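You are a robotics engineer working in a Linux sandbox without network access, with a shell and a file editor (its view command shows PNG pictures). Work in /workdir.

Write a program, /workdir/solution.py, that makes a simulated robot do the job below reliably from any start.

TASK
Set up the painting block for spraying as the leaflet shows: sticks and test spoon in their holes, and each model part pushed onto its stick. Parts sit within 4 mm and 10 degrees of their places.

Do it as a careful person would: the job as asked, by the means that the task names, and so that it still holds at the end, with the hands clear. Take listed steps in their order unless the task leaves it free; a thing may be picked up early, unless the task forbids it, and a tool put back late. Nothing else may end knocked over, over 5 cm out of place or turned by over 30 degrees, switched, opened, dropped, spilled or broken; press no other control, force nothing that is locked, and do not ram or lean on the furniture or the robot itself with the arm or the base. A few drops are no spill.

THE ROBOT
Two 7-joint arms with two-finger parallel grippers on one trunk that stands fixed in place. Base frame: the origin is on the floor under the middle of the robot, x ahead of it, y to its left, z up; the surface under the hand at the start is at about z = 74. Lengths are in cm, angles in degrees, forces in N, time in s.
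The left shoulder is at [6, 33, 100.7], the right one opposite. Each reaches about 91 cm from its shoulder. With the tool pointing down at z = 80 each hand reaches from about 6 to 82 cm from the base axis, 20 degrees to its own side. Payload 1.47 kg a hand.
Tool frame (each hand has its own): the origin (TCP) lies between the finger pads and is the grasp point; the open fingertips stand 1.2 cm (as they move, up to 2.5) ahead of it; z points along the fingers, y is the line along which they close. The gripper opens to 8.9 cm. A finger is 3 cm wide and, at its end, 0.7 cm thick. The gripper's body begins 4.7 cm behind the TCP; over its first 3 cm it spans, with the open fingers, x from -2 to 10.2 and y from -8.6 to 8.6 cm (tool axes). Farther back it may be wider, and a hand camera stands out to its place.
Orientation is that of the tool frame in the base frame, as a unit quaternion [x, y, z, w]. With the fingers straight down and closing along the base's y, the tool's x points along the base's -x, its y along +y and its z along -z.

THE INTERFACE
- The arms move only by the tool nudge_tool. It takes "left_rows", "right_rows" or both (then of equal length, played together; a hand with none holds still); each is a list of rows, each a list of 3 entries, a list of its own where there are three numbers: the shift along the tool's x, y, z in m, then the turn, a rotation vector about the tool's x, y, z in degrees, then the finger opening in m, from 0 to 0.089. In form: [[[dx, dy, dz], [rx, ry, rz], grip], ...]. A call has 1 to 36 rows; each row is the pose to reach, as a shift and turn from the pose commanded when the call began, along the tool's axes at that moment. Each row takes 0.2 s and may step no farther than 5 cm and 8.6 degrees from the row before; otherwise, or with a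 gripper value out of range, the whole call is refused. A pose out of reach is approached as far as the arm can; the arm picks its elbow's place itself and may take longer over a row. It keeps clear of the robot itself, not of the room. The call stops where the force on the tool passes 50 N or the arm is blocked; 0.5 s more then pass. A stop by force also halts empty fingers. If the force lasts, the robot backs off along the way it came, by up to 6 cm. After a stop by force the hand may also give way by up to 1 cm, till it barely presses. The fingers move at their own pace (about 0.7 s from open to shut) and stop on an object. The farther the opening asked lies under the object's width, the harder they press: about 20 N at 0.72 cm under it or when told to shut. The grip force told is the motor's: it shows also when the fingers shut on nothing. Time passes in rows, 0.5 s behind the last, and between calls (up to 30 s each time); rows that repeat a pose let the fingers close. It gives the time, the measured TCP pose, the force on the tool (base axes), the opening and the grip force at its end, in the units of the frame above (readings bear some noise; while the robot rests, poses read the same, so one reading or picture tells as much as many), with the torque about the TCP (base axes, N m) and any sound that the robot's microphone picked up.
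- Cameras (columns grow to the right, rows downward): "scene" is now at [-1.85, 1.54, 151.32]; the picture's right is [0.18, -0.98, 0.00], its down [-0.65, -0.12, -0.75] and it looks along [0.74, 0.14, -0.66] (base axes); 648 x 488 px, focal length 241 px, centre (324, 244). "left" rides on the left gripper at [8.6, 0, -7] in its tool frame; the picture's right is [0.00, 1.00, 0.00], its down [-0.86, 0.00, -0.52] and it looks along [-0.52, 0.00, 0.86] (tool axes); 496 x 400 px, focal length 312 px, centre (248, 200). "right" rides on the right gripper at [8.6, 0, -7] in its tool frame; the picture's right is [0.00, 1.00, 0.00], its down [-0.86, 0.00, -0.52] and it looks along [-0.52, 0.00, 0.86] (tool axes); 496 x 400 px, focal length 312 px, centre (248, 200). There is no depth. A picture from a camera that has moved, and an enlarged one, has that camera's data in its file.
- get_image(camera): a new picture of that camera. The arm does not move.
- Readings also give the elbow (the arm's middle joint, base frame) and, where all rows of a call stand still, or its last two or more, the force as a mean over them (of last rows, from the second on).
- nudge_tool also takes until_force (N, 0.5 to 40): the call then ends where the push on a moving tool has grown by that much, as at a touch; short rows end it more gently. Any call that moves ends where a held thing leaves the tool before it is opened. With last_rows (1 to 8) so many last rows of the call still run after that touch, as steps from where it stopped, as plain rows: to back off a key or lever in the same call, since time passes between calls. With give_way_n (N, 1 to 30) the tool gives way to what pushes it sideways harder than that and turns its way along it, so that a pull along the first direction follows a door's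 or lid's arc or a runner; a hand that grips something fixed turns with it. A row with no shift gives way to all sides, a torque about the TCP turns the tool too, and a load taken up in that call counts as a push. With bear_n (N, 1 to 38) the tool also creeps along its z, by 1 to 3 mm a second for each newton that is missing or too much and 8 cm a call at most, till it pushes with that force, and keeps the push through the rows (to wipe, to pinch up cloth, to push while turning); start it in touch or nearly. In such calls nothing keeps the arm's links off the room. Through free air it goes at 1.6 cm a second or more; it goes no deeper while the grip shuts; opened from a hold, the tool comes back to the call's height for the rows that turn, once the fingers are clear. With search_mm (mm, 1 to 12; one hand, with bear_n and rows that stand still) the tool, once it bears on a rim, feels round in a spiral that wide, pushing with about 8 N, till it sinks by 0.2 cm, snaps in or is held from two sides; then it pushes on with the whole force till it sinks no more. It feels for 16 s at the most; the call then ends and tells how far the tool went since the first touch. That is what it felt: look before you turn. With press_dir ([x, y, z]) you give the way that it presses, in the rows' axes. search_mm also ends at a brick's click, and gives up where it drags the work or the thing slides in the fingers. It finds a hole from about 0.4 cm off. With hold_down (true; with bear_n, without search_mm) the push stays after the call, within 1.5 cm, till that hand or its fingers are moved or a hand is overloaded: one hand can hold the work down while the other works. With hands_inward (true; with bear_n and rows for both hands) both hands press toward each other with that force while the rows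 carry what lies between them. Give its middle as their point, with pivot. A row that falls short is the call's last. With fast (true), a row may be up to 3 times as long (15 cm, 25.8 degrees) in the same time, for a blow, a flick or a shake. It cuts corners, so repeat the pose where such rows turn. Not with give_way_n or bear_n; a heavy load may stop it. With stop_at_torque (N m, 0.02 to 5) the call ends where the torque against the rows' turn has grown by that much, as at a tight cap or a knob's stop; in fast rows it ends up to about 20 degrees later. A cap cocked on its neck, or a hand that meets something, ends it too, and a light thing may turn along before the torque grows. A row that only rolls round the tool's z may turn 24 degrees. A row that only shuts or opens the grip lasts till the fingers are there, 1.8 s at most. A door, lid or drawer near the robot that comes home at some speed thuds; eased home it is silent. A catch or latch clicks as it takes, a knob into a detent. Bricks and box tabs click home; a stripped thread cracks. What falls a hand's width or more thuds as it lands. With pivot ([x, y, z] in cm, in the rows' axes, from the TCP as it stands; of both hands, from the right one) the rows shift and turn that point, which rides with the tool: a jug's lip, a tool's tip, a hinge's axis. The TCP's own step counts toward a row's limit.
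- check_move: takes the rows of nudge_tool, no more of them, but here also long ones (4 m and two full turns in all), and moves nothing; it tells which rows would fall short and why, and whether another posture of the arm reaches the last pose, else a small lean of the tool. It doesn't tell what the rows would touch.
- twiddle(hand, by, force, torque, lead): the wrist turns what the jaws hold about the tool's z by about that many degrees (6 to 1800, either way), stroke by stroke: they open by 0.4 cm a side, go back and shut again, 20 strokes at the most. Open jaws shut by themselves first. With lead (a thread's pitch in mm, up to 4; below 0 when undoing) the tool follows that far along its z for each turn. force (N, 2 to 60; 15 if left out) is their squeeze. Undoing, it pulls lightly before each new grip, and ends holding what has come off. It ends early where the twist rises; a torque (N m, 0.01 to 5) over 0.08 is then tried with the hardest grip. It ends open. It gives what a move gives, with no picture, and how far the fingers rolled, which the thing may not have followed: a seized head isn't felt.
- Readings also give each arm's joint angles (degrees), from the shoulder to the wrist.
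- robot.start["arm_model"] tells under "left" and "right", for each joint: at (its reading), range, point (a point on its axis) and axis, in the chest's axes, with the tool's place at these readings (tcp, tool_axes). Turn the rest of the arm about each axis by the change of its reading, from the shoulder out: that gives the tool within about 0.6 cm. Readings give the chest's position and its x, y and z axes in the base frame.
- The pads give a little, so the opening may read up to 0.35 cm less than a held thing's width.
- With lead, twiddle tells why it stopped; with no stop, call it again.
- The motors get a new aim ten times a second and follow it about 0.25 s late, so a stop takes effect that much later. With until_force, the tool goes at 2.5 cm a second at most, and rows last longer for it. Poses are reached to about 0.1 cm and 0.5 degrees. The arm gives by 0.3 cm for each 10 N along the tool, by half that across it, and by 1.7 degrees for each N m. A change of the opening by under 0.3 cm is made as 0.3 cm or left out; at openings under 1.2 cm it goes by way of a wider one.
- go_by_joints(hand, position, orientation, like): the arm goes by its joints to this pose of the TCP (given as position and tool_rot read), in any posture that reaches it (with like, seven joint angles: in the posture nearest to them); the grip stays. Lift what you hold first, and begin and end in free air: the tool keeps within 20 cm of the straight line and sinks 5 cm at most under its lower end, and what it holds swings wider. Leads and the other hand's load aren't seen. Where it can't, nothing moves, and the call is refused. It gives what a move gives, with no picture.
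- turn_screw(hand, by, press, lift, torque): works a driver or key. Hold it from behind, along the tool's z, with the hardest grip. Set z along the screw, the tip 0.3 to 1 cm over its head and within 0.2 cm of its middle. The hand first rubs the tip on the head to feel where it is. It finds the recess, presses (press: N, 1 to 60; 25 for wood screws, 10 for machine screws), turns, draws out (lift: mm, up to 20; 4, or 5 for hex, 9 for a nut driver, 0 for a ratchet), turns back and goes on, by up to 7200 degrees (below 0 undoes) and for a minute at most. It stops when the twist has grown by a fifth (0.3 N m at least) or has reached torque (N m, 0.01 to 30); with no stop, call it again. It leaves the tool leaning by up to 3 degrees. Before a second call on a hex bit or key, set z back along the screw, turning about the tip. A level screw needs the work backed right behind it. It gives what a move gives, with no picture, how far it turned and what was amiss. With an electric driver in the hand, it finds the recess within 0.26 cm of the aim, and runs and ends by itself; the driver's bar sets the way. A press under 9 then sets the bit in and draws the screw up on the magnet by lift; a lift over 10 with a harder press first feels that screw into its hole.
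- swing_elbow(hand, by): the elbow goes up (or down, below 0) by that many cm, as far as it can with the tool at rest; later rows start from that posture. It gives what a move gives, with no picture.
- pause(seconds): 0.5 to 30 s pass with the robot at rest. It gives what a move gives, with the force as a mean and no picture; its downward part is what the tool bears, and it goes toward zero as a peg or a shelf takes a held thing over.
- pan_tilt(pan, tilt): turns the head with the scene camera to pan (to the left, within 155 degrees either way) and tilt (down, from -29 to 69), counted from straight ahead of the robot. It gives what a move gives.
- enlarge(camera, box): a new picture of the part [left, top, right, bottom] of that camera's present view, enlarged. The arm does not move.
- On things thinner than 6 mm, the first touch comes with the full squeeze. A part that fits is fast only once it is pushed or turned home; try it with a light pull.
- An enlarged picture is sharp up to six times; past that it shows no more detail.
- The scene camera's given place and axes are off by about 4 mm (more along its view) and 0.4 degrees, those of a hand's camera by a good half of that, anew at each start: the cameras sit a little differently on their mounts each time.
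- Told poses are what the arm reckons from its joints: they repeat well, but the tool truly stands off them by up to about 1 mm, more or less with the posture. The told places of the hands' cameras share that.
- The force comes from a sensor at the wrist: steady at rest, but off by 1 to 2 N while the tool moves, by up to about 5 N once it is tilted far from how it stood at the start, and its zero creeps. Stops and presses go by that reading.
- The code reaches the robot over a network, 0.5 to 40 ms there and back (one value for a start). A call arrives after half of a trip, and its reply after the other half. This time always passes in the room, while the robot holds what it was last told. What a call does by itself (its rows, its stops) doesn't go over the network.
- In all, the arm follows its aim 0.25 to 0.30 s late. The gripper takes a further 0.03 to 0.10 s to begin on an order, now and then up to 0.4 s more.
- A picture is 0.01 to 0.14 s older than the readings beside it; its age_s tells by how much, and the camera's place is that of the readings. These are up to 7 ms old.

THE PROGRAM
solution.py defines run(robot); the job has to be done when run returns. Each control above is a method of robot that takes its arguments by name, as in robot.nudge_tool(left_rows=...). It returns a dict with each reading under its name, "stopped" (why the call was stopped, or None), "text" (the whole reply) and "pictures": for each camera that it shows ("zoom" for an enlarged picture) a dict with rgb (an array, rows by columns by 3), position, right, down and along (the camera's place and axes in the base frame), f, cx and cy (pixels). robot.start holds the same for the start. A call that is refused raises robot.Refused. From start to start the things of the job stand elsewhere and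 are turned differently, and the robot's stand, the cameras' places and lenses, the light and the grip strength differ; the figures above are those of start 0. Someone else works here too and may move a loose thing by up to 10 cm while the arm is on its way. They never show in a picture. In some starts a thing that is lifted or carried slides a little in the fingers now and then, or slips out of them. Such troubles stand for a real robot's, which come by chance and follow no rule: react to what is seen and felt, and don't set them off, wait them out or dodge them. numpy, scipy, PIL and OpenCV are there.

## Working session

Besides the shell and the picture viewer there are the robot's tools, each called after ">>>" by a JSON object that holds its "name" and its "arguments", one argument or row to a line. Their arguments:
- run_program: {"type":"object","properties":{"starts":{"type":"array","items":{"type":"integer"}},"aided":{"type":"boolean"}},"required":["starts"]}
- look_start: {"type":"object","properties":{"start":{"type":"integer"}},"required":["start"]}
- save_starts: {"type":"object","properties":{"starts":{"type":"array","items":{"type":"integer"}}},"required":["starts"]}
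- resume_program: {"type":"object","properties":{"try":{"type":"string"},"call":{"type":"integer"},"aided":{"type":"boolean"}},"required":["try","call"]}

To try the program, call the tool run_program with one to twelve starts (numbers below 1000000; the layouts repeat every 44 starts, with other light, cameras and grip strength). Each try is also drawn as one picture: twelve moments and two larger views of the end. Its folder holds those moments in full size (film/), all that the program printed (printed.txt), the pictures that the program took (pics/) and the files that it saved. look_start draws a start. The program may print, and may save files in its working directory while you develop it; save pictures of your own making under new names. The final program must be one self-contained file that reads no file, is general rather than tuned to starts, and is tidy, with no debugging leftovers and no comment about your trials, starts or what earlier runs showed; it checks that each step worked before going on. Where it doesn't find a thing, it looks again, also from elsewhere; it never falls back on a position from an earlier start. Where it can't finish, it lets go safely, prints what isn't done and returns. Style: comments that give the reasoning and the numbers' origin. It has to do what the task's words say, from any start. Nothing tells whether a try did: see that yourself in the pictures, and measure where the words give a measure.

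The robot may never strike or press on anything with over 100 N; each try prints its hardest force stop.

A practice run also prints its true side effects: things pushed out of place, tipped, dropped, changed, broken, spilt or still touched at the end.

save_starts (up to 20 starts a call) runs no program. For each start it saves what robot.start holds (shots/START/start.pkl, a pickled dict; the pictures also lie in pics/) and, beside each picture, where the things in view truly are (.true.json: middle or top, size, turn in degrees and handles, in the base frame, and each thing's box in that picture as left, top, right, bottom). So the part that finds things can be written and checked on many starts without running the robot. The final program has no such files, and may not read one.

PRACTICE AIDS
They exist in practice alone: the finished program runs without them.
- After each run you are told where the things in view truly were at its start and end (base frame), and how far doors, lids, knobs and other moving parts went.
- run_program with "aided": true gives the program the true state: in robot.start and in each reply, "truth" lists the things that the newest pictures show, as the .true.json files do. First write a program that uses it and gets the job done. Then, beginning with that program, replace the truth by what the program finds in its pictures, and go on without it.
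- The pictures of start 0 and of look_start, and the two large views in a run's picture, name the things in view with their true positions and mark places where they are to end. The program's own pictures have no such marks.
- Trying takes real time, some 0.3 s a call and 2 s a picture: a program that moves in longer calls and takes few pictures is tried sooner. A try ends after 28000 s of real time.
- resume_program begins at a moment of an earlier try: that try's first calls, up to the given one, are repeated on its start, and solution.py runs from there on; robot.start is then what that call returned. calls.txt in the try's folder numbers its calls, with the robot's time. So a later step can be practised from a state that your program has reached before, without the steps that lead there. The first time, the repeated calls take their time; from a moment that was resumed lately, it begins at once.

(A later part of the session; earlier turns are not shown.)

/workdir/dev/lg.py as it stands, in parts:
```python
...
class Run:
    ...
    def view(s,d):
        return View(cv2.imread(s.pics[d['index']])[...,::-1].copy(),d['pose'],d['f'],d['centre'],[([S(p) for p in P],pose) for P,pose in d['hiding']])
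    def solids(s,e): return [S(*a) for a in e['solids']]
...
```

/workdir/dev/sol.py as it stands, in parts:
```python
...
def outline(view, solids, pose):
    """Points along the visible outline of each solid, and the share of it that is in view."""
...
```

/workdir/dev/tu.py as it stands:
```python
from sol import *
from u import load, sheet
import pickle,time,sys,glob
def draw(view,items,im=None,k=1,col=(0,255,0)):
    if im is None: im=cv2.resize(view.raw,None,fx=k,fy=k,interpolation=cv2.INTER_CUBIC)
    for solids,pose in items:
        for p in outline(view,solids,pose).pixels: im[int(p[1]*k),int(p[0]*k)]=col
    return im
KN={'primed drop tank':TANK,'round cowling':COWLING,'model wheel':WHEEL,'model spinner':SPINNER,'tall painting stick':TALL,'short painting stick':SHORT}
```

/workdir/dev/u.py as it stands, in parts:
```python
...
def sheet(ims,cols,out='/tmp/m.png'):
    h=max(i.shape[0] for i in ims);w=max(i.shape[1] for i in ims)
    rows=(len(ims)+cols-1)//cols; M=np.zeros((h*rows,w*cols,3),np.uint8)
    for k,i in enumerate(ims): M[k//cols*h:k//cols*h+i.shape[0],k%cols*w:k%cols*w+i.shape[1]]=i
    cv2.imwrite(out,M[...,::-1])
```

```bash
cd /workdir/dev; cat > sm.sh <<'EOF'
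#!/bin/bash
# sm.sh run : troubles only
grep -vE '^\[[0-9]+ [0-9]+s\]   (locate|grip|fixture|hole|touch|inspect)|mount (right|left)|TRUE|survey|^ *$' /workdir/runs/$1/printed.txt | grep -vE '>> nudge_tool (stopped: )?.*(touch|push).*F' | grep -vE 'PICK.*lean [0-9] .*cost [0-8]\..*block|heard: thud F' | sed -e 's/array//; s/  */ /g' | cut -c1-${2:-200}
EOF
for s in 13 3 5; do echo == $s; ./sm.sh 019_start$s 190; done
```

```text
== 13
[29 63s] PICK cowling [75.36 6.29 74. ] lean 0 left cost 1.2 tilt -15 w 3.8 -> ('TABLE', ([52.1, 2.4, 74. ]), 0) cpu 30
[59 143s] INJECT DROP tall stick [61.24 31.77 98.98]
[61 146s] Trouble: the tall stick has left the fingers.
[65 151s] SEEK tall stick
[75 200s] EXAMINE tall stick [60.25 32.24 77.25] -> [64.28 35. 77.27] ['0.80', '0.80', '0.73'] err [ 0.11 0. -0.08] tilt 90.4/90
[151 336s] PICK tall stick [64.28 35. 77.3 ] lean 90 left cost 35.1 tilt -0 w 0.6 -> ('TABLE', ([51.9 , 19.4 , 74.65]), 90) cpu 165
[176 386s] EXAMINE tall stick [47.08 19.39 74.59] -> [42.31 19.4 74.68] ['0.61', '0.58', '0.58'] err [ 2.96 -0.03 0.08] tilt 90.0/90
[176 386s] PICK tall stick [42.31 19.4 74.65] lean 90 left cost 19.9 tilt -0 w 1.3 -> ('TABLE', ([44.7 , 23.56, 74.65]), 90) cpu 209
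[199 455s] EXAMINE tall stick [47.1 19.51 74.62] -> [49.49 15.31 74.69] ['0.83', '0.85', '0.81'] err [ 0.08 -0.07 0.06] tilt 90.2/90
[199 455s] PICK tall stick [49.49 15.31 74.67] lean 90 left cost 11.7 tilt -36 w 1.3 -> ('stand', 'tall stick 1') cpu 255
[339 706s] INJECT DROP cowling [62.18 4.89 93.05]
[341 709s] Trouble: the cowling has left the fingers.
[345 716s] SEEK cowling
[355 764s] EXAMINE cowling [61.18 4.57 78.75] -> [61.19 4.53 77.58] ['0.81', '0.78', '0.77'] err [ -6.71 -10.87 -8.17] tilt 0.0/1
[355 764s] PICK cowling [61.19 4.53 77.6 ] lean 0 left cost 7.9 tilt 0 w 3.8 -> ('TABLE', ([52.1, 2.4, 74. ]), 0) cpu 324
[408 851s] INJECT DROP test spoon [57.59 31.25 97. ]
[410 854s] Trouble: the test spoon has left the fingers.
[414 861s] SEEK test spoon
[425 910s] EXAMINE test spoon [ 74.54 -25.72 83.56] -> [ 66.81 -24.98 75.66] ['0.27', '0.30', '0.26'] 
[435 965s] EXAMINE test spoon [78.95 0.53 74.34] -> [80.58 10.31 72.82] ['0.29', '0.43', '0.48'] 
[447 1049s] EXAMINE test spoon [66.53 41.65 74.31] -> [79.9 41.68 73.87] ['0.59', '0.49', '0.59'] 
[461 1096s] INJECT DROP short stick [60.57 20.72 89.43]
[463 1100s] Trouble: the short stick has left the fingers.
[467 1105s] SEEK short stick
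[478 1155s] EXAMINE short stick [62.62 21.05 78.8 ] -> [61.93 20.88 74.65] ['0.57', '0.67', '0.53'] err [ 0.13 0.08 -0.2 ] tilt 0.0/2
[565 1314s] INJECT DROP wheel [48.03 9.9 91.07]
[567 1318s] Trouble: the wheel has left the fingers.
[572 1326s] SEEK wheel
[582 1369s] EXAMINE wheel [50.03 9.04 74.74] -> [49.98 9.01 74.07] ['0.64', '0.79', '0.76'] err [0.08 0.01 0.12] tilt 0.0/0
[616 1428s] INJECT DROP spinner [44.97 -3.01 87.59]
[618 1432s] Trouble: the spinner has left the fingers.
[624 1441s] SEEK spinner
[634 1480s] EXAMINE spinner [45.49 -3.48 75.4 ] -> [45.38 -3.5 74.02] ['0.83', '0.62', '0.69'] err [-0.02 -0. 0.02] tilt 0.0/0
[742 1695s] Not in place: test spoon 1.
real 3286 cpu 1021 calls 742 pics 232
== 3
[28 62s] PICK spinner [73.23 11.95 74. ] lean 0 left cost 0.7 tilt -10 w 2.6 -> ('TABLE', ([55.7, -6.2, 74. ]), 0) cpu 31
[205 342s] INJECT DROP cowling [57.03 12.51 93.33]
[207 347s] Trouble: the cowling has left the fingers.
[211 353s] SEEK cowling
[221 400s] EXAMINE cowling [55.66 8.22 75.9 ] -> [56.65 8.61 75.9 ] ['0.70', '0.80', '0.54'] err [-0.02 -0.12 -0.06] tilt 87.9/88
[266 496s] INJECT DROP drop tank [66.34 16.1 91.27]
[268 502s] Trouble: the drop tank has left the fingers.
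[272 507s] SEEK drop tank
[282 556s] EXAMINE drop tank [60.4 14.78 78.77] -> [61.19 14.13 78.73] ['0.50', '0.51', '0.69'] err [ 0.07 -0.14 -0.05] tilt 89.0/90 yaw -0.5
[282 556s] PICK drop tank [61.19 14.13 78.76] lean 89 left cost 15.9 tilt 54 w 7.7 -> ('TABLE', ([49.7, -0.2, 74. ]), 14) cpu 249
[308 639s] EXAMINE drop tank [49.92 -0.1 75.34] -> [49.63 -0.12 73.98] ['0.80', '0.78', '0.76'] err [ 0.03 -0.02 -0.02] tilt 0.0/0 yaw 0.1
[314 679s] Trouble: the drop tank is not where it should be.
[319 688s] SEEK drop tank
[331 740s] EXAMINE drop tank [51.75 7.95 75.06] -> [51.78 7.89 73.95] ['0.80', '0.80', '0.81'] err [-0.02 -0.11 -0.05] tilt 0.0/0 yaw -0.3
[331 740s] PICK drop tank [51.78 7.89 74. ] lean 0 left cost 7.4 tilt 0 w 7.7 -> ('TABLE', ([49.7, -0.2, 74. ]), 0) cpu 397
[458 990s] INJECT DROP short stick [56.48 35.68 98.94]
[459 990s] >> nudge_tool heard: thud, thud F [0.5, 0.3, 0.3] w 1.39
[460 993s] Trouble: the short stick has left the fingers.
[463 997s] SEEK short stick
[476 1049s] EXAMINE short stick [50.81 27.17 74.65] -> [50.79 31.93 74.62] ['0.87', '0.78', '0.77'] err [ 0.03 -0.12 -0.09] tilt 90.1/90
[476 1049s] PICK short stick [50.79 31.93 74.66] lean 90 right cost 10.8 tilt -36 w 1.3 -> ('stand', 'short stick 1') cpu 564
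[501 1122s] Trouble: the right arm fell short of its aim.
[592 1275s] INJECT DROP wheel [55.91 31.43 92.66]
[594 1279s] Trouble: the wheel has left the fingers.
[598 1285s] SEEK wheel
[609 1328s] EXAMINE wheel [54.69 28.63 74.74] -> [54.64 28.63 73.98] ['0.49', '0.57', '0.62'] err [ 0.04 -0.07 0.03] tilt 0.0/0
[676 1454s] INJECT DROP spinner [60.31 10.37 90.76]
[678 1457s] Trouble: the spinner has left the fingers.
[683 1464s] SEEK spinner
[693 1502s] EXAMINE spinner [60.59 10.12 83.17] -> [60.56 10.08 81.79] ['0.68', '0.57', '0.80'] err [-0.04 -0.12 -0.01] tilt 0.0/2
[720 1657s] Not in place: cowling 2, wheel 2.
real 2983 cpu 789 calls 720 pics 236
== 5
[135 244s] Trouble: the drop tank is not where it should be.
[140 253s] SEEK drop tank
[152 305s] EXAMINE drop tank [64.26 -0.06 75.06] -> [64.14 -0.11 73.85] ['0.64', '0.79', '0.79'] err [-0.06 -0.01 -0.15] tilt 0.0/0 yaw -0.0
[152 305s] PICK drop tank [79.86 -5.27 74. ] lean 0 right cost 6.6 tilt -32 w 2.3 -> ('TABLE', ([61.1, 17. , 74. ]), 0) cpu 155
[161 339s] INJECT DROP drop tank [78.55 -3.5 93.12]
[163 342s] Trouble: the drop tank has left the fingers.
[166 346s] SEEK drop tank
[177 396s] EXAMINE drop tank [85.88 -5.44 75.06] -> [85.33 -4.39 75.49] ['0.66', '0.41', '0.65'] err [-0.11 -0.05 0.08] tilt 106.3/167 yaw 0.6
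[177 396s] PICK drop tank [85.33 -4.39 75.48] lean 106 right cost 29.0 tilt -41 w 2.3 -> ('TABLE', ([61.63, 17.87, 75.48]), 106) cpu 261
[203 480s] EXAMINE drop tank [61.05 17.09 75.1 ] -> [61.56 17.45 74.29] ['0.74', '0.70', '0.73'] err [ 0.16 -0.02 0.14] tilt 30.6/167 yaw -0.4
[203 480s] PICK drop tank [61.56 17.45 74.26] lean 31 left cost 1.9 tilt 0 w 2.3 -> ('TABLE', ([61.1, 17. , 74. ]), 14) cpu 285
[226 548s] EXAMINE drop tank [60.9 17.09 75.28] -> [61.57 16.76 74.37] ['0.74', '0.71', '0.67'] err [0.13 0.02 0.09] tilt 42.4/141 yaw -0.2
[226 548s] PICK drop tank [61.57 16.76 74.4 ] lean 42 left cost 4.8 tilt -1 w 2.3 -> ('TABLE', ([61.1, 17. , 74. ]), 14) cpu 308
[250 609s] EXAMINE drop tank [61.09 17.19 75.16] -> [61.15 16.43 75.86] ['0.65', '0.77', '0.47'] err [ 0.16 -0.06 0.15] tilt 124.1/116 yaw 0.0
[250 609s] PICK drop tank [61.15 16.43 75.77] lean 124 left cost 16.7 tilt 30 w 7.7 -> ('TABLE', ([72.64, -4.21, 74.64]), 60) cpu 331
[279 689s] EXAMINE drop tank [73.21 -5.04 75.26] -> [72.53 -4.23 73.96] ['0.76', '0.80', '0.64'] err [-0.07 -0.03 -0.04] tilt 0.0/0 yaw 0.7
[314 760s] >> nudge_tool heard: thud | stopped in row 7 (left hand): the held thing left the tool; the commanded pose is now the measured one F [0.8, -0.2, -0.3] w 0.0
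[314 762s] Trouble: the cowling has left the fingers.
[317 767s] SEEK cowling
[328 817s] EXAMINE cowling [61.64 26.58 75.15] -> [61.55 26.52 74.09] ['0.79', '0.71', '0.73'] err [-2.45 22.52 0.14] tilt 0.0/0
[353 860s] PICK drop tank [64.25 -0.07 74. ] lean 0 left cost 20.0 tilt -47 w 2.3 -> ('block', 'drop tank 2') cpu 410
[404 937s] PICK test spoon [60.83 38.23 74.64] lean 0 left cost 10.1 tilt -10 w 2.4 -> ('block', 'test spoon 1') cpu 422
[415 955s] INJECT DROP test spoon [ 74.12 11.6 101.19]
[417 959s] Trouble: the test spoon has left the fingers.
[421 965s] SEEK test spoon
[433 1018s] EXAMINE test spoon [68. 12.08 74.33] -> [67.84 21.63 74.45] ['0.86', '0.87', '0.81'] 
[433 1018s] PICK wheel [62.3 10.34 74. ] lean 0 left cost 0.0 tilt 0 w 3.4 -> ('TABLE', ([61.1, 7. , 74. ]), 0) cpu 643
[464 1109s] INJECT DROP short stick [65.52 29.74 98.97]
[465 1109s] >> nudge_tool heard: thud, thud F [0.8, -0.2, 0.1] w 1.4
[466 1114s] Trouble: the short stick has left the fingers.
[469 1118s] SEEK short stick
[479 1166s] EXAMINE short stick [54.85 36.93 81.4 ] -> [56.08 37.89 72.48] ['0.67', '0.39', '0.46'] err [-0.22 -0.01 -2.07] tilt 0.0/2
[559 1314s] Trouble: the short stick is not where it should be.
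[563 1321s] SEEK short stick
[573 1369s] EXAMINE short stick [68.75 28.66 82.4 ] -> [71.54 29.73 74.83] ['0.79', '0.73', '0.65'] err [0.14 0.03 0.08] tilt 0.0/0
[582 1450s] EXAMINE short stick [72.68 28.28 82.4 ] -> [71.63 29.58 74.07] ['0.64', '0.26', '0.44'] err [ 0.23 -0.12 -0.68] tilt 0.0/0
[589 1497s] EXAMINE short stick [72.93 23.12 82.4 ] -> [71.94 24.04 73.85] ['0.21', '0.30', '0.22'] err [ 0.24 0.04 -0.9 ] tilt 0.0/0
[600 1578s] EXAMINE short stick [84.24 51.48 74.65] -> [82.77 51.7 73.99] ['0.48', '0.45', '0.37'] err [15.62 21.99 -4.98] tilt 89.6/0
[600 1578s] PICK short stick [82.77 51.7 73.99] lean 90 left cost 32.2 tilt -42 w 1.3 -> ('TABLE', ([60.1 , 26.8 , 74.65]), 90) cpu 1047
[606 1617s] Trouble: the short stick is not quite where it was.
[610 1623s] PICK short stick [82.93 51.68 73.99] lean 90 left cost 32.8 tilt -42 w 1.3 -> ('TABLE', ([60.1 , 26.8 , 74.65]), 90) cpu 1057
[612 1637s] Trouble: the short stick is not quite where it was.
[615 1641s] PICK short stick [84.44 51.67 73.99] lean 90 left cost 35.8 tilt -36 w 0.6 -> ('TABLE', ([60.1 , 26.8 , 74.65]), 90) cpu 1066
[617 1655s] Trouble: the short stick is not quite where it was.
[620 1659s] PICK short stick [86.85 51.66 73.99] lean 90 left cost 40.4 tilt -42 w 0.6 -> ('TABLE', ([60.1 , 26.8 , 74.65]), 90) cpu 1075
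[626 1677s] Trouble: the fingers stopped short of the short stick.
[631 1685s] PICK short stick [86.88 51.67 73.99] lean 90 left cost 44.5 tilt -42 w 0.6 -> ('TABLE', ([60.1 , 26.8 , 74.65]), 90) cpu 1085
[637 1704s] Trouble: the fingers stopped short of the short stick.
[641 1711s] PICK short stick [86.91 51.68 73.98] lean 90 left cost 48.6 tilt -42 w 0.6 -> ('TABLE', ([60.1 , 26.8 , 74.65]), 90) cpu 1094
[646 1727s] Trouble: the short stick is not quite where it was.
[650 1734s] PICK short stick [86.84 51.65 73.98] lean 90 left cost 48.5 tilt -42 w 0.6 -> ('TABLE', ([60.1 , 26.8 , 74.65]), 90) cpu 1104
[656 1752s] Trouble: the fingers stopped short of the short stick.
[660 1759s] PICK short stick [86.92 51.68 73.98] lean 90 left cost 52.6 tilt -42 w 0.6 -> ('TABLE', ([60.1 , 26.8 , 74.65]), 90) cpu 1113
[665 1775s] Trouble: the short stick is not quite where it was.
[669 1782s] PICK short stick [86.87 51.67 73.97] lean 90 left cost 52.6 tilt -42 w 0.6 -> ('TABLE', ([60.1 , 26.8 , 74.65]), 90) cpu 1123
[674 1798s] Trouble: the short stick is not quite where it was.
[678 1804s] PICK short stick [86.95 51.68 73.97] lean 90 left cost 52.7 tilt -42 w 0.6 -> ('TABLE', ([60.1 , 26.8 , 74.65]), 90) cpu 1133
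[683 1821s] Trouble: the short stick is not quite where it was.
[687 1827s] PICK short stick [86.88 51.67 73.97] lean 90 left cost 52.6 tilt -42 w 0.6 -> ('TABLE', ([60.1 , 26.8 , 74.65]), 90) cpu 1143
[693 1846s] Trouble: the fingers stopped short of the short stick.
[697 1853s] PICK short stick [87.05 51.68 73.97] lean 90 left cost 57.0 tilt -42 w 0.6 -> ('TABLE', ([60.1 , 26.8 , 74.65]), 90) cpu 1154
[703 1872s] Trouble: the fingers stopped short of the short stick.
[707 1879s] PICK short stick [86.91 51.67 73.97] lean 90 left cost 60.7 tilt -42 w 0.6 -> ('TABLE', ([60.1 , 26.8 , 74.65]), 90) cpu 1163
[713 1898s] Trouble: the fingers stopped short of the short stick.
[717 1905s] PICK short stick [87.24 51.67 73.96] lean 90 left cost 65.5 tilt -42 w 0.6 -> ('TABLE', ([60.1 , 26.8 , 74.65]), 90) cpu 1173
[723 1924s] Trouble: the fingers stopped short of the short stick.
[727 1931s] PICK short stick [86.9 51.67 73.96] lean 90 left cost 68.6 tilt -42 w 0.6 -> ('TABLE', ([60.1 , 26.8 , 74.65]), 90) cpu 1183
[732 1947s] Trouble: the short stick is not quite where it was.
[736 1953s] PICK short stick [87.21 51.67 73.96] lean 90 left cost 69.4 tilt -42 w 0.6 -> ('TABLE', ([60.1 , 26.8 , 74.65]), 90) cpu 1193
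[741 1970s] Trouble: the short stick is not quite where it was.
[745 1976s] PICK short stick [86.89 51.68 73.96] lean 90 left cost 68.7 tilt -42 w 0.6 -> ('TABLE', ([60.1 , 26.8 , 74.65]), 90) cpu 1203
[751 1996s] Trouble: the fingers stopped short of the short stick.
[755 2003s] PICK short stick [86.88 51.67 73.96] lean 90 left cost 72.6 tilt -42 w 0.6 -> ('TABLE', ([60.1 , 26.8 , 74.65]), 90) cpu 1214
[760 2021s] Trouble: the short stick is not quite where it was.
[764 2027s] PICK short stick [87.07 51.69 73.96] lean 90 left cost 73.1 tilt -42 w 0.6 -> ('TABLE', ([60.1 , 26.8 , 74.65]), 90) cpu 1225
[769 2045s] Trouble: the short stick is not quite where it was.
[773 2051s] PICK short stick [87.22 51.67 73.96] lean 90 left cost 73.4 tilt -42 w 0.6 -> ('TABLE', ([60.1 , 26.8 , 74.65]), 90) cpu 1236
[779 2072s] Trouble: the fingers stopped short of the short stick.
[783 2079s] PICK short stick [86.89 51.67 73.95] lean 90 left cost 76.7 tilt -42 w 0.6 -> ('TABLE', ([60.1 , 26.8 , 74.65]), 90) cpu 1247
[789 2100s] Trouble: the fingers stopped short of the short stick.
[793 2107s] PICK short stick [87.07 51.68 73.95] lean 90 left cost 81.1 tilt -42 w 0.6 -> ('TABLE', ([60.1 , 26.8 , 74.65]), 90) cpu 1257
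[799 2126s] Trouble: the fingers stopped short of the short stick.
[803 2133s] PICK short stick [86.94 51.69 73.95] lean 90 left cost 84.8 tilt -42 w 0.6 -> ('TABLE', ([60.1 , 26.8 , 74.65]), 90) cpu 1267
[809 2152s] Trouble: the fingers stopped short of the short stick.
[813 2159s] PICK short stick [86.92 51.68 73.94] lean 90 left cost 88.8 tilt -42 w 0.6 -> ('TABLE', ([60.1 , 26.8 , 74.65]), 90) cpu 1276
[819 2177s] Trouble: the fingers stopped short of the short stick.
[823 2184s] PICK short stick [87.04 51.71 73.94] lean 90 left cost 93.1 tilt -42 w 0.6 -> ('TABLE', ([60.1 , 26.8 , 74.65]), 90) cpu 1286
[825 2198s] Trouble: the short stick is not quite where it was.
[828 2202s] PICK short stick [87.22 51.69 73.94] lean 90 left cost 93.6 tilt -42 w 0.6 -> ('TABLE', ([60.1 , 26.8 , 74.65]), 90) cpu 1296
[833 2218s] Trouble: the short stick is not quite where it was.
[940 2459s] Not in place: test spoon 1, short stick 4, spinner 2.
real 4287 cpu 1373 calls 940 pics 327
```

```bash
cd /workdir/dev; ./sm.sh 019_start0 170 | wc -l; ./sm.sh 019_start0 170 | head -75; ./sm.sh 019_start0 170 | grep Trouble | sed 's/^[^]]*\]//' | sort | uniq -c
```

```text
290
[39 104s] INJECT DROP tall stick [ 65.54 37.56 101.02]
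[40 104s] >> nudge_tool heard: thud, thud F [-0.4, 0.1, 0.2] w 1.4
[41 108s] Trouble: the tall stick has left the fingers.
[44 111s] SEEK tall stick
[55 162s] EXAMINE tall stick [71.61 32.05 74.65] -> [70.6 36.72 74.64] ['0.86', '0.83', '0.82'] err [ 0.02 0.19 -0.06] tilt 90.0/90
[55 162s] PICK tall stick [70.6 36.72 74.65] lean 90 left cost 25.2 tilt 6 w 1.3 -> ('TABLE', ([49.3 , 34.24, 74.65]), 90) cpu 137
[81 237s] EXAMINE tall stick [46.84 38.39 74.64] -> [49.17 34.24 74.61] ['0.82', '0.84', '0.83'] err [ 0.06 0.06 -0.03] tilt 90.4/90
[81 237s] PICK tall stick [49.17 34.24 74.69] lean 90 left cost 15.9 tilt 36 w 0.6 -> ('block', 'tall stick 1') cpu 183
[205 451s] INJECT DROP drop tank [55.26 2.76 93.1 ]
[207 455s] Trouble: the drop tank has left the fingers.
[211 461s] SEEK drop tank
[222 512s] EXAMINE drop tank [52.83 6.52 75.17] -> [53.35 6.04 74.27] ['0.64', '0.61', '0.71'] err [-0.09 0.15 0.03] tilt 38.6/116 yaw 0.2
[222 512s] PICK drop tank [53.35 6.04 74.34] lean 39 left cost 4.5 tilt 6 w 2.3 -> ('TABLE', ([49.9, 0.4, 74. ]), 14) cpu 312
[246 570s] EXAMINE drop tank [49.9 0.76 75.17] -> [49.81 1.31 74.14] ['0.72', '0.65', '0.76'] err [ 0.02 0.15 -0.01] tilt 30.5/141 yaw 0.3
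[246 570s] PICK drop tank [49.81 1.31 74.26] lean 30 left cost 1.9 tilt 0 w 2.3 -> ('TABLE', ([49.9, 0.4, 74. ]), 14) cpu 333
[271 631s] EXAMINE drop tank [49.93 0.2 75.15] -> [49.85 1.18 75.66] ['0.69', '0.54', '0.78'] err [ 0.06 0.18 -0.08] tilt 125.6/116 yaw 0.5
[271 631s] PICK drop tank [49.85 1.18 75.78] lean 126 left cost 11.0 tilt 18 w 7.7 -> ('TABLE', ([56.11, -0.06, 74.64]), 60) cpu 356
[297 702s] EXAMINE drop tank [56.85 0.43 75.27] -> [56.22 -0.03 74.69] ['0.81', '0.49', '0.78'] err [-0.01 0.05 -0.04] tilt 64.8/64 yaw 0.2
[297 702s] PICK drop tank [56.22 -0.03 74.77] lean 65 left cost 12.0 tilt 18 w 7.7 -> ('TABLE', ([49.9, 0.4, 74. ]), 14) cpu 378
[321 768s] EXAMINE drop tank [49.81 0.19 75.33] -> [49.83 0.47 73.88] ['0.80', '0.68', '0.75'] err [ 0.03 0.17 -0.12] tilt 0.0/0 yaw -0.0
[409 923s] INJECT DROP cowling [64.6 15.54 93.22]
[411 928s] Trouble: the cowling has left the fingers.
[414 933s] SEEK cowling
[424 981s] EXAMINE cowling [67.27 11.76 79.5 ] -> [68.34 11.53 77.53] ['0.80', '0.64', '0.83'] err [ 0.04 0.13 -0.02] tilt 0.0/0
[460 1052s] INJECT DROP short stick [ 69.52 19.14 100.15]
[462 1056s] Trouble: the short stick has left the fingers.
[466 1062s] SEEK short stick
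[476 1110s] EXAMINE short stick [54.12 41.18 81.4 ] -> [55.72 42.34 74.48] ['0.70', '0.57', '0.66'] err [ 0.02 0.14 -0.07] tilt 0.0/2
[483 1158s] EXAMINE short stick [53.81 45.28 81.4 ] -> [55.42 46.59 74.46] ['0.60', '0.54', '0.65'] err [ 0.02 0.09 -0.09] tilt 0.0/3
[494 1239s] EXAMINE short stick [68.57 15.17 79.59] -> [70.94 18.45 78.22] ['0.75', '0.77', '0.74'] err [-0.01 0.12 -0.13] tilt 90.7/90
[503 1288s] EXAMINE short stick [70.71 18.26 82.4 ] -> [70.94 18.43 78.2 ] ['0.74', '0.72', '0.74'] err [-0.02 0.11 -0.13] tilt 90.5/90
[513 1368s] EXAMINE short stick [56.99 46.45 81.4 ] -> [55.42 46.6 74.49] ['0.64', '0.59', '0.59'] err [ 0.02 0.1 -0.06] tilt 0.0/3
[520 1416s] EXAMINE short stick [57.26 42.51 81.4 ] -> [55.72 42.35 74.5 ] ['0.75', '0.55', '0.67'] err [ 0.02 0.15 -0.05] tilt 0.0/2
[529 1496s] EXAMINE short stick [53.65 51.71 74.65] -> [43.62 51.88 73.81] ['0.44', '0.46', '0.42'] err [-7.53 5.38 -5. ] tilt 90.0/3
[536 1543s] EXAMINE short stick [57.73 51.71 74.65] -> [45.54 51.9 73.82] ['0.44', '0.41', '0.35'] err [-5.61 5.4 -4.96] tilt 89.8/3
[547 1624s] EXAMINE short stick [45.27 51.25 74.65] -> [42.01 51.85 73.89] ['0.47', '0.46', '0.41'] err [-9.14 5.36 -4.92] tilt 90.1/3
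[547 1624s] PICK short stick [42.01 51.85 73.89] lean 90 left cost 22.9 tilt 0 w 1.3 -> ('TABLE', ([61.06, 2.8 , 74.65]), 90) cpu 1008
[549 1655s] Trouble: the short stick is not quite where it was.
[553 1659s] PICK short stick [43.01 51.86 73.89] lean 90 left cost 23.9 tilt 0 w 1.3 -> ('TABLE', ([61.06, 2.8 , 74.65]), 90) cpu 1018
[555 1671s] Trouble: the short stick is not quite where it was.
[558 1674s] PICK short stick [45.29 51.86 73.88] lean 90 left cost 24.8 tilt 0 w 1.3 -> ('TABLE', ([61.06, 2.8 , 74.65]), 90) cpu 1028
[560 1686s] Trouble: the short stick is not quite where it was.
[563 1688s] PICK short stick [47.53 51.87 73.88] lean 90 left cost 31.3 tilt 0 w 0.6 -> ('TABLE', ([54.06, 2.8 , 74.65]), 90) cpu 1040
[565 1701s] Trouble: the short stick is not quite where it was.
[568 1704s] PICK short stick [48.14 51.86 73.88] lean 90 left cost 31.4 tilt 0 w 0.6 -> ('TABLE', ([54.06, 2.8 , 74.65]), 90) cpu 1051
[570 1717s] Trouble: the short stick is not quite where it was.
[573 1719s] PICK short stick [50.84 51.87 73.88] lean 90 left cost 36.7 tilt -12 w 0.6 -> ('TABLE', ([52.3 , 4.56, 74.65]), 90) cpu 1062
[579 1738s] Trouble: the fingers stopped short of the short stick.
[583 1743s] PICK short stick [52.12 51.89 73.88] lean 90 left cost 41.1 tilt 18 w 0.6 -> ('TABLE', ([54.7 , 0.4 , 74.65]), 90) cpu 1074
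[585 1759s] Trouble: the short stick is not quite where it was.
[588 1764s] PICK short stick [52.11 51.89 73.88] lean 90 left cost 41.1 tilt 18 w 0.6 -> ('TABLE', ([54.7 , 0.4 , 74.65]), 90) cpu 1085
[590 1779s] Trouble: the short stick is not quite where it was.
[593 1784s] PICK short stick [50.93 51.86 73.88] lean 90 left cost 38.4 tilt 12 w 0.6 -> ('TABLE', ([54.7 , 0.4 , 74.65]), 90) cpu 1097
[598 1802s] Trouble: the short stick is not where it should be.
[602 1809s] SEEK short stick
[611 1856s] EXAMINE short stick [53.81 45.27 81.4 ] -> [55.42 46.6 74.49] ['0.57', '0.56', '0.65'] err [ 0.02 0.1 -0.06] tilt 0.0/3
[619 1905s] EXAMINE short stick [54.13 41.19 81.4 ] -> [55.74 42.32 74.49] ['0.73', '0.59', '0.65'] err [ 0.04 0.12 -0.06] tilt 0.0/2
[628 1983s] EXAMINE short stick [68.43 15.09 79.58] -> [70.97 18.43 78.21] ['0.76', '0.80', '0.76'] err [ 0.02 0.11 -0.13] tilt 90.6/90
[637 2033s] EXAMINE short stick [63.71 51.26 74.65] -> [60.84 51.89 73.8 ] ['0.49', '0.45', '0.47'] err [ 5.39 5.09 -4.99] tilt 89.9/3
[637 2033s] PICK short stick [60.84 51.89 73.8 ] lean 90 left cost 30.6 tilt -0 w 0.6 -> ('TABLE', ([61.06, 2.8 , 74.65]), 90) cpu 1344
[643 2072s] Trouble: the fingers stopped short of the short stick.
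[648 2079s] PICK short stick [60.92 51.88 73.8 ] lean 90 left cost 35.6 tilt -0 w 0.6 -> ('TABLE', ([61.06, 2.8 , 74.65]), 90) cpu 1356
[650 2093s] Trouble: the short stick is not quite where it was.
[653 2096s] PICK short stick [62.3 51.96 73.8 ] lean 90 left cost 31.0 tilt 6 w 1.3 -> ('TABLE', ([61.06, 2.8 , 74.65]), 90) cpu 1367
[655 2110s] Trouble: the short stick is not quite where it was.
[658 2113s] PICK short stick [63.05 51.9 73.79] lean 90 left cost 28.7 tilt -0 w 1.3 -> ('TABLE', ([61.06, 2.8 , 74.65]), 90) cpu 1378
[660 2127s] Trouble: the short stick is not quite where it was.
[663 2130s] PICK short stick [64.11 51.93 73.79] lean 90 left cost 28.4 tilt -0 w 1.3 -> ('TABLE', ([61.06, 2.8 , 74.65]), 90) cpu 1388
[665 2143s] Trouble: the short stick is not quite where it was.
[668 2146s] PICK short stick [66.64 51.97 73.79] lean 90 left cost 28.4 tilt -0 w 1.3 -> ('TABLE', ([61.06, 2.8 , 74.65]), 90) cpu 1398
[670 2160s] Trouble: the short stick is not quite where it was.
[673 2163s] PICK short stick [67.55 51.93 73.79] lean 90 left cost 28.7 tilt -0 w 1.3 -> ('TABLE', ([61.06, 2.8 , 74.65]), 90) cpu 1408
[678 2180s] Trouble: the short stick is not quite where it was.
[682 2186s] PICK short stick [68.27 51.96 73.79] lean 90 left cost 29.3 tilt -6 w 1.3 -> ('TABLE', ([61.06, 2.8 , 74.65]), 90) cpu 1419
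[688 2206s] Trouble: the fingers stopped short of the short stick.
      1  Trouble: the cowling has left the fingers.
      1  Trouble: the drop tank has left the fingers.
     27  Trouble: the fingers stopped short of the short stick.
      1  Trouble: the short stick has left the fingers.
     69  Trouble: the short stick is not quite where it was.
      4  Trouble: the short stick is not where it should be.
      1  Trouble: the tall stick has left the fingers.
      1  Trouble: the wheel has left the fingers.
```

```bash
cd /workdir/dev; cat > lf.py <<'EOF'
from lg import *
ims=[]
for a in sys.argv[1:]:
    if '_' in a: r=Run(a)
    else:
        e=[e for e in r.fits if e['n']==int(a) and e['who']=='fallen'][-1]
        for d in e['views']:
            v=r.view(d); im=v.raw.copy()
            for p in outline(v,r.solids(e),e['out']).pixels: cv2.circle(im,(int(p[0]),int(p[1])),1,(0,255,0),-1)
            cv2.putText(im,'%d'%e['n'],(4,20),0,.7,(0,255,255),2); ims.append(cv2.resize(im,None,fx=.66,fy=.66,interpolation=cv2.INTER_AREA))
sheet(ims,6)
EOF
python3 lf.py 019_start13 75 176 447 019_start3 221 609 019_start5 177 203 433 479 600
```

```text
(no output)
```

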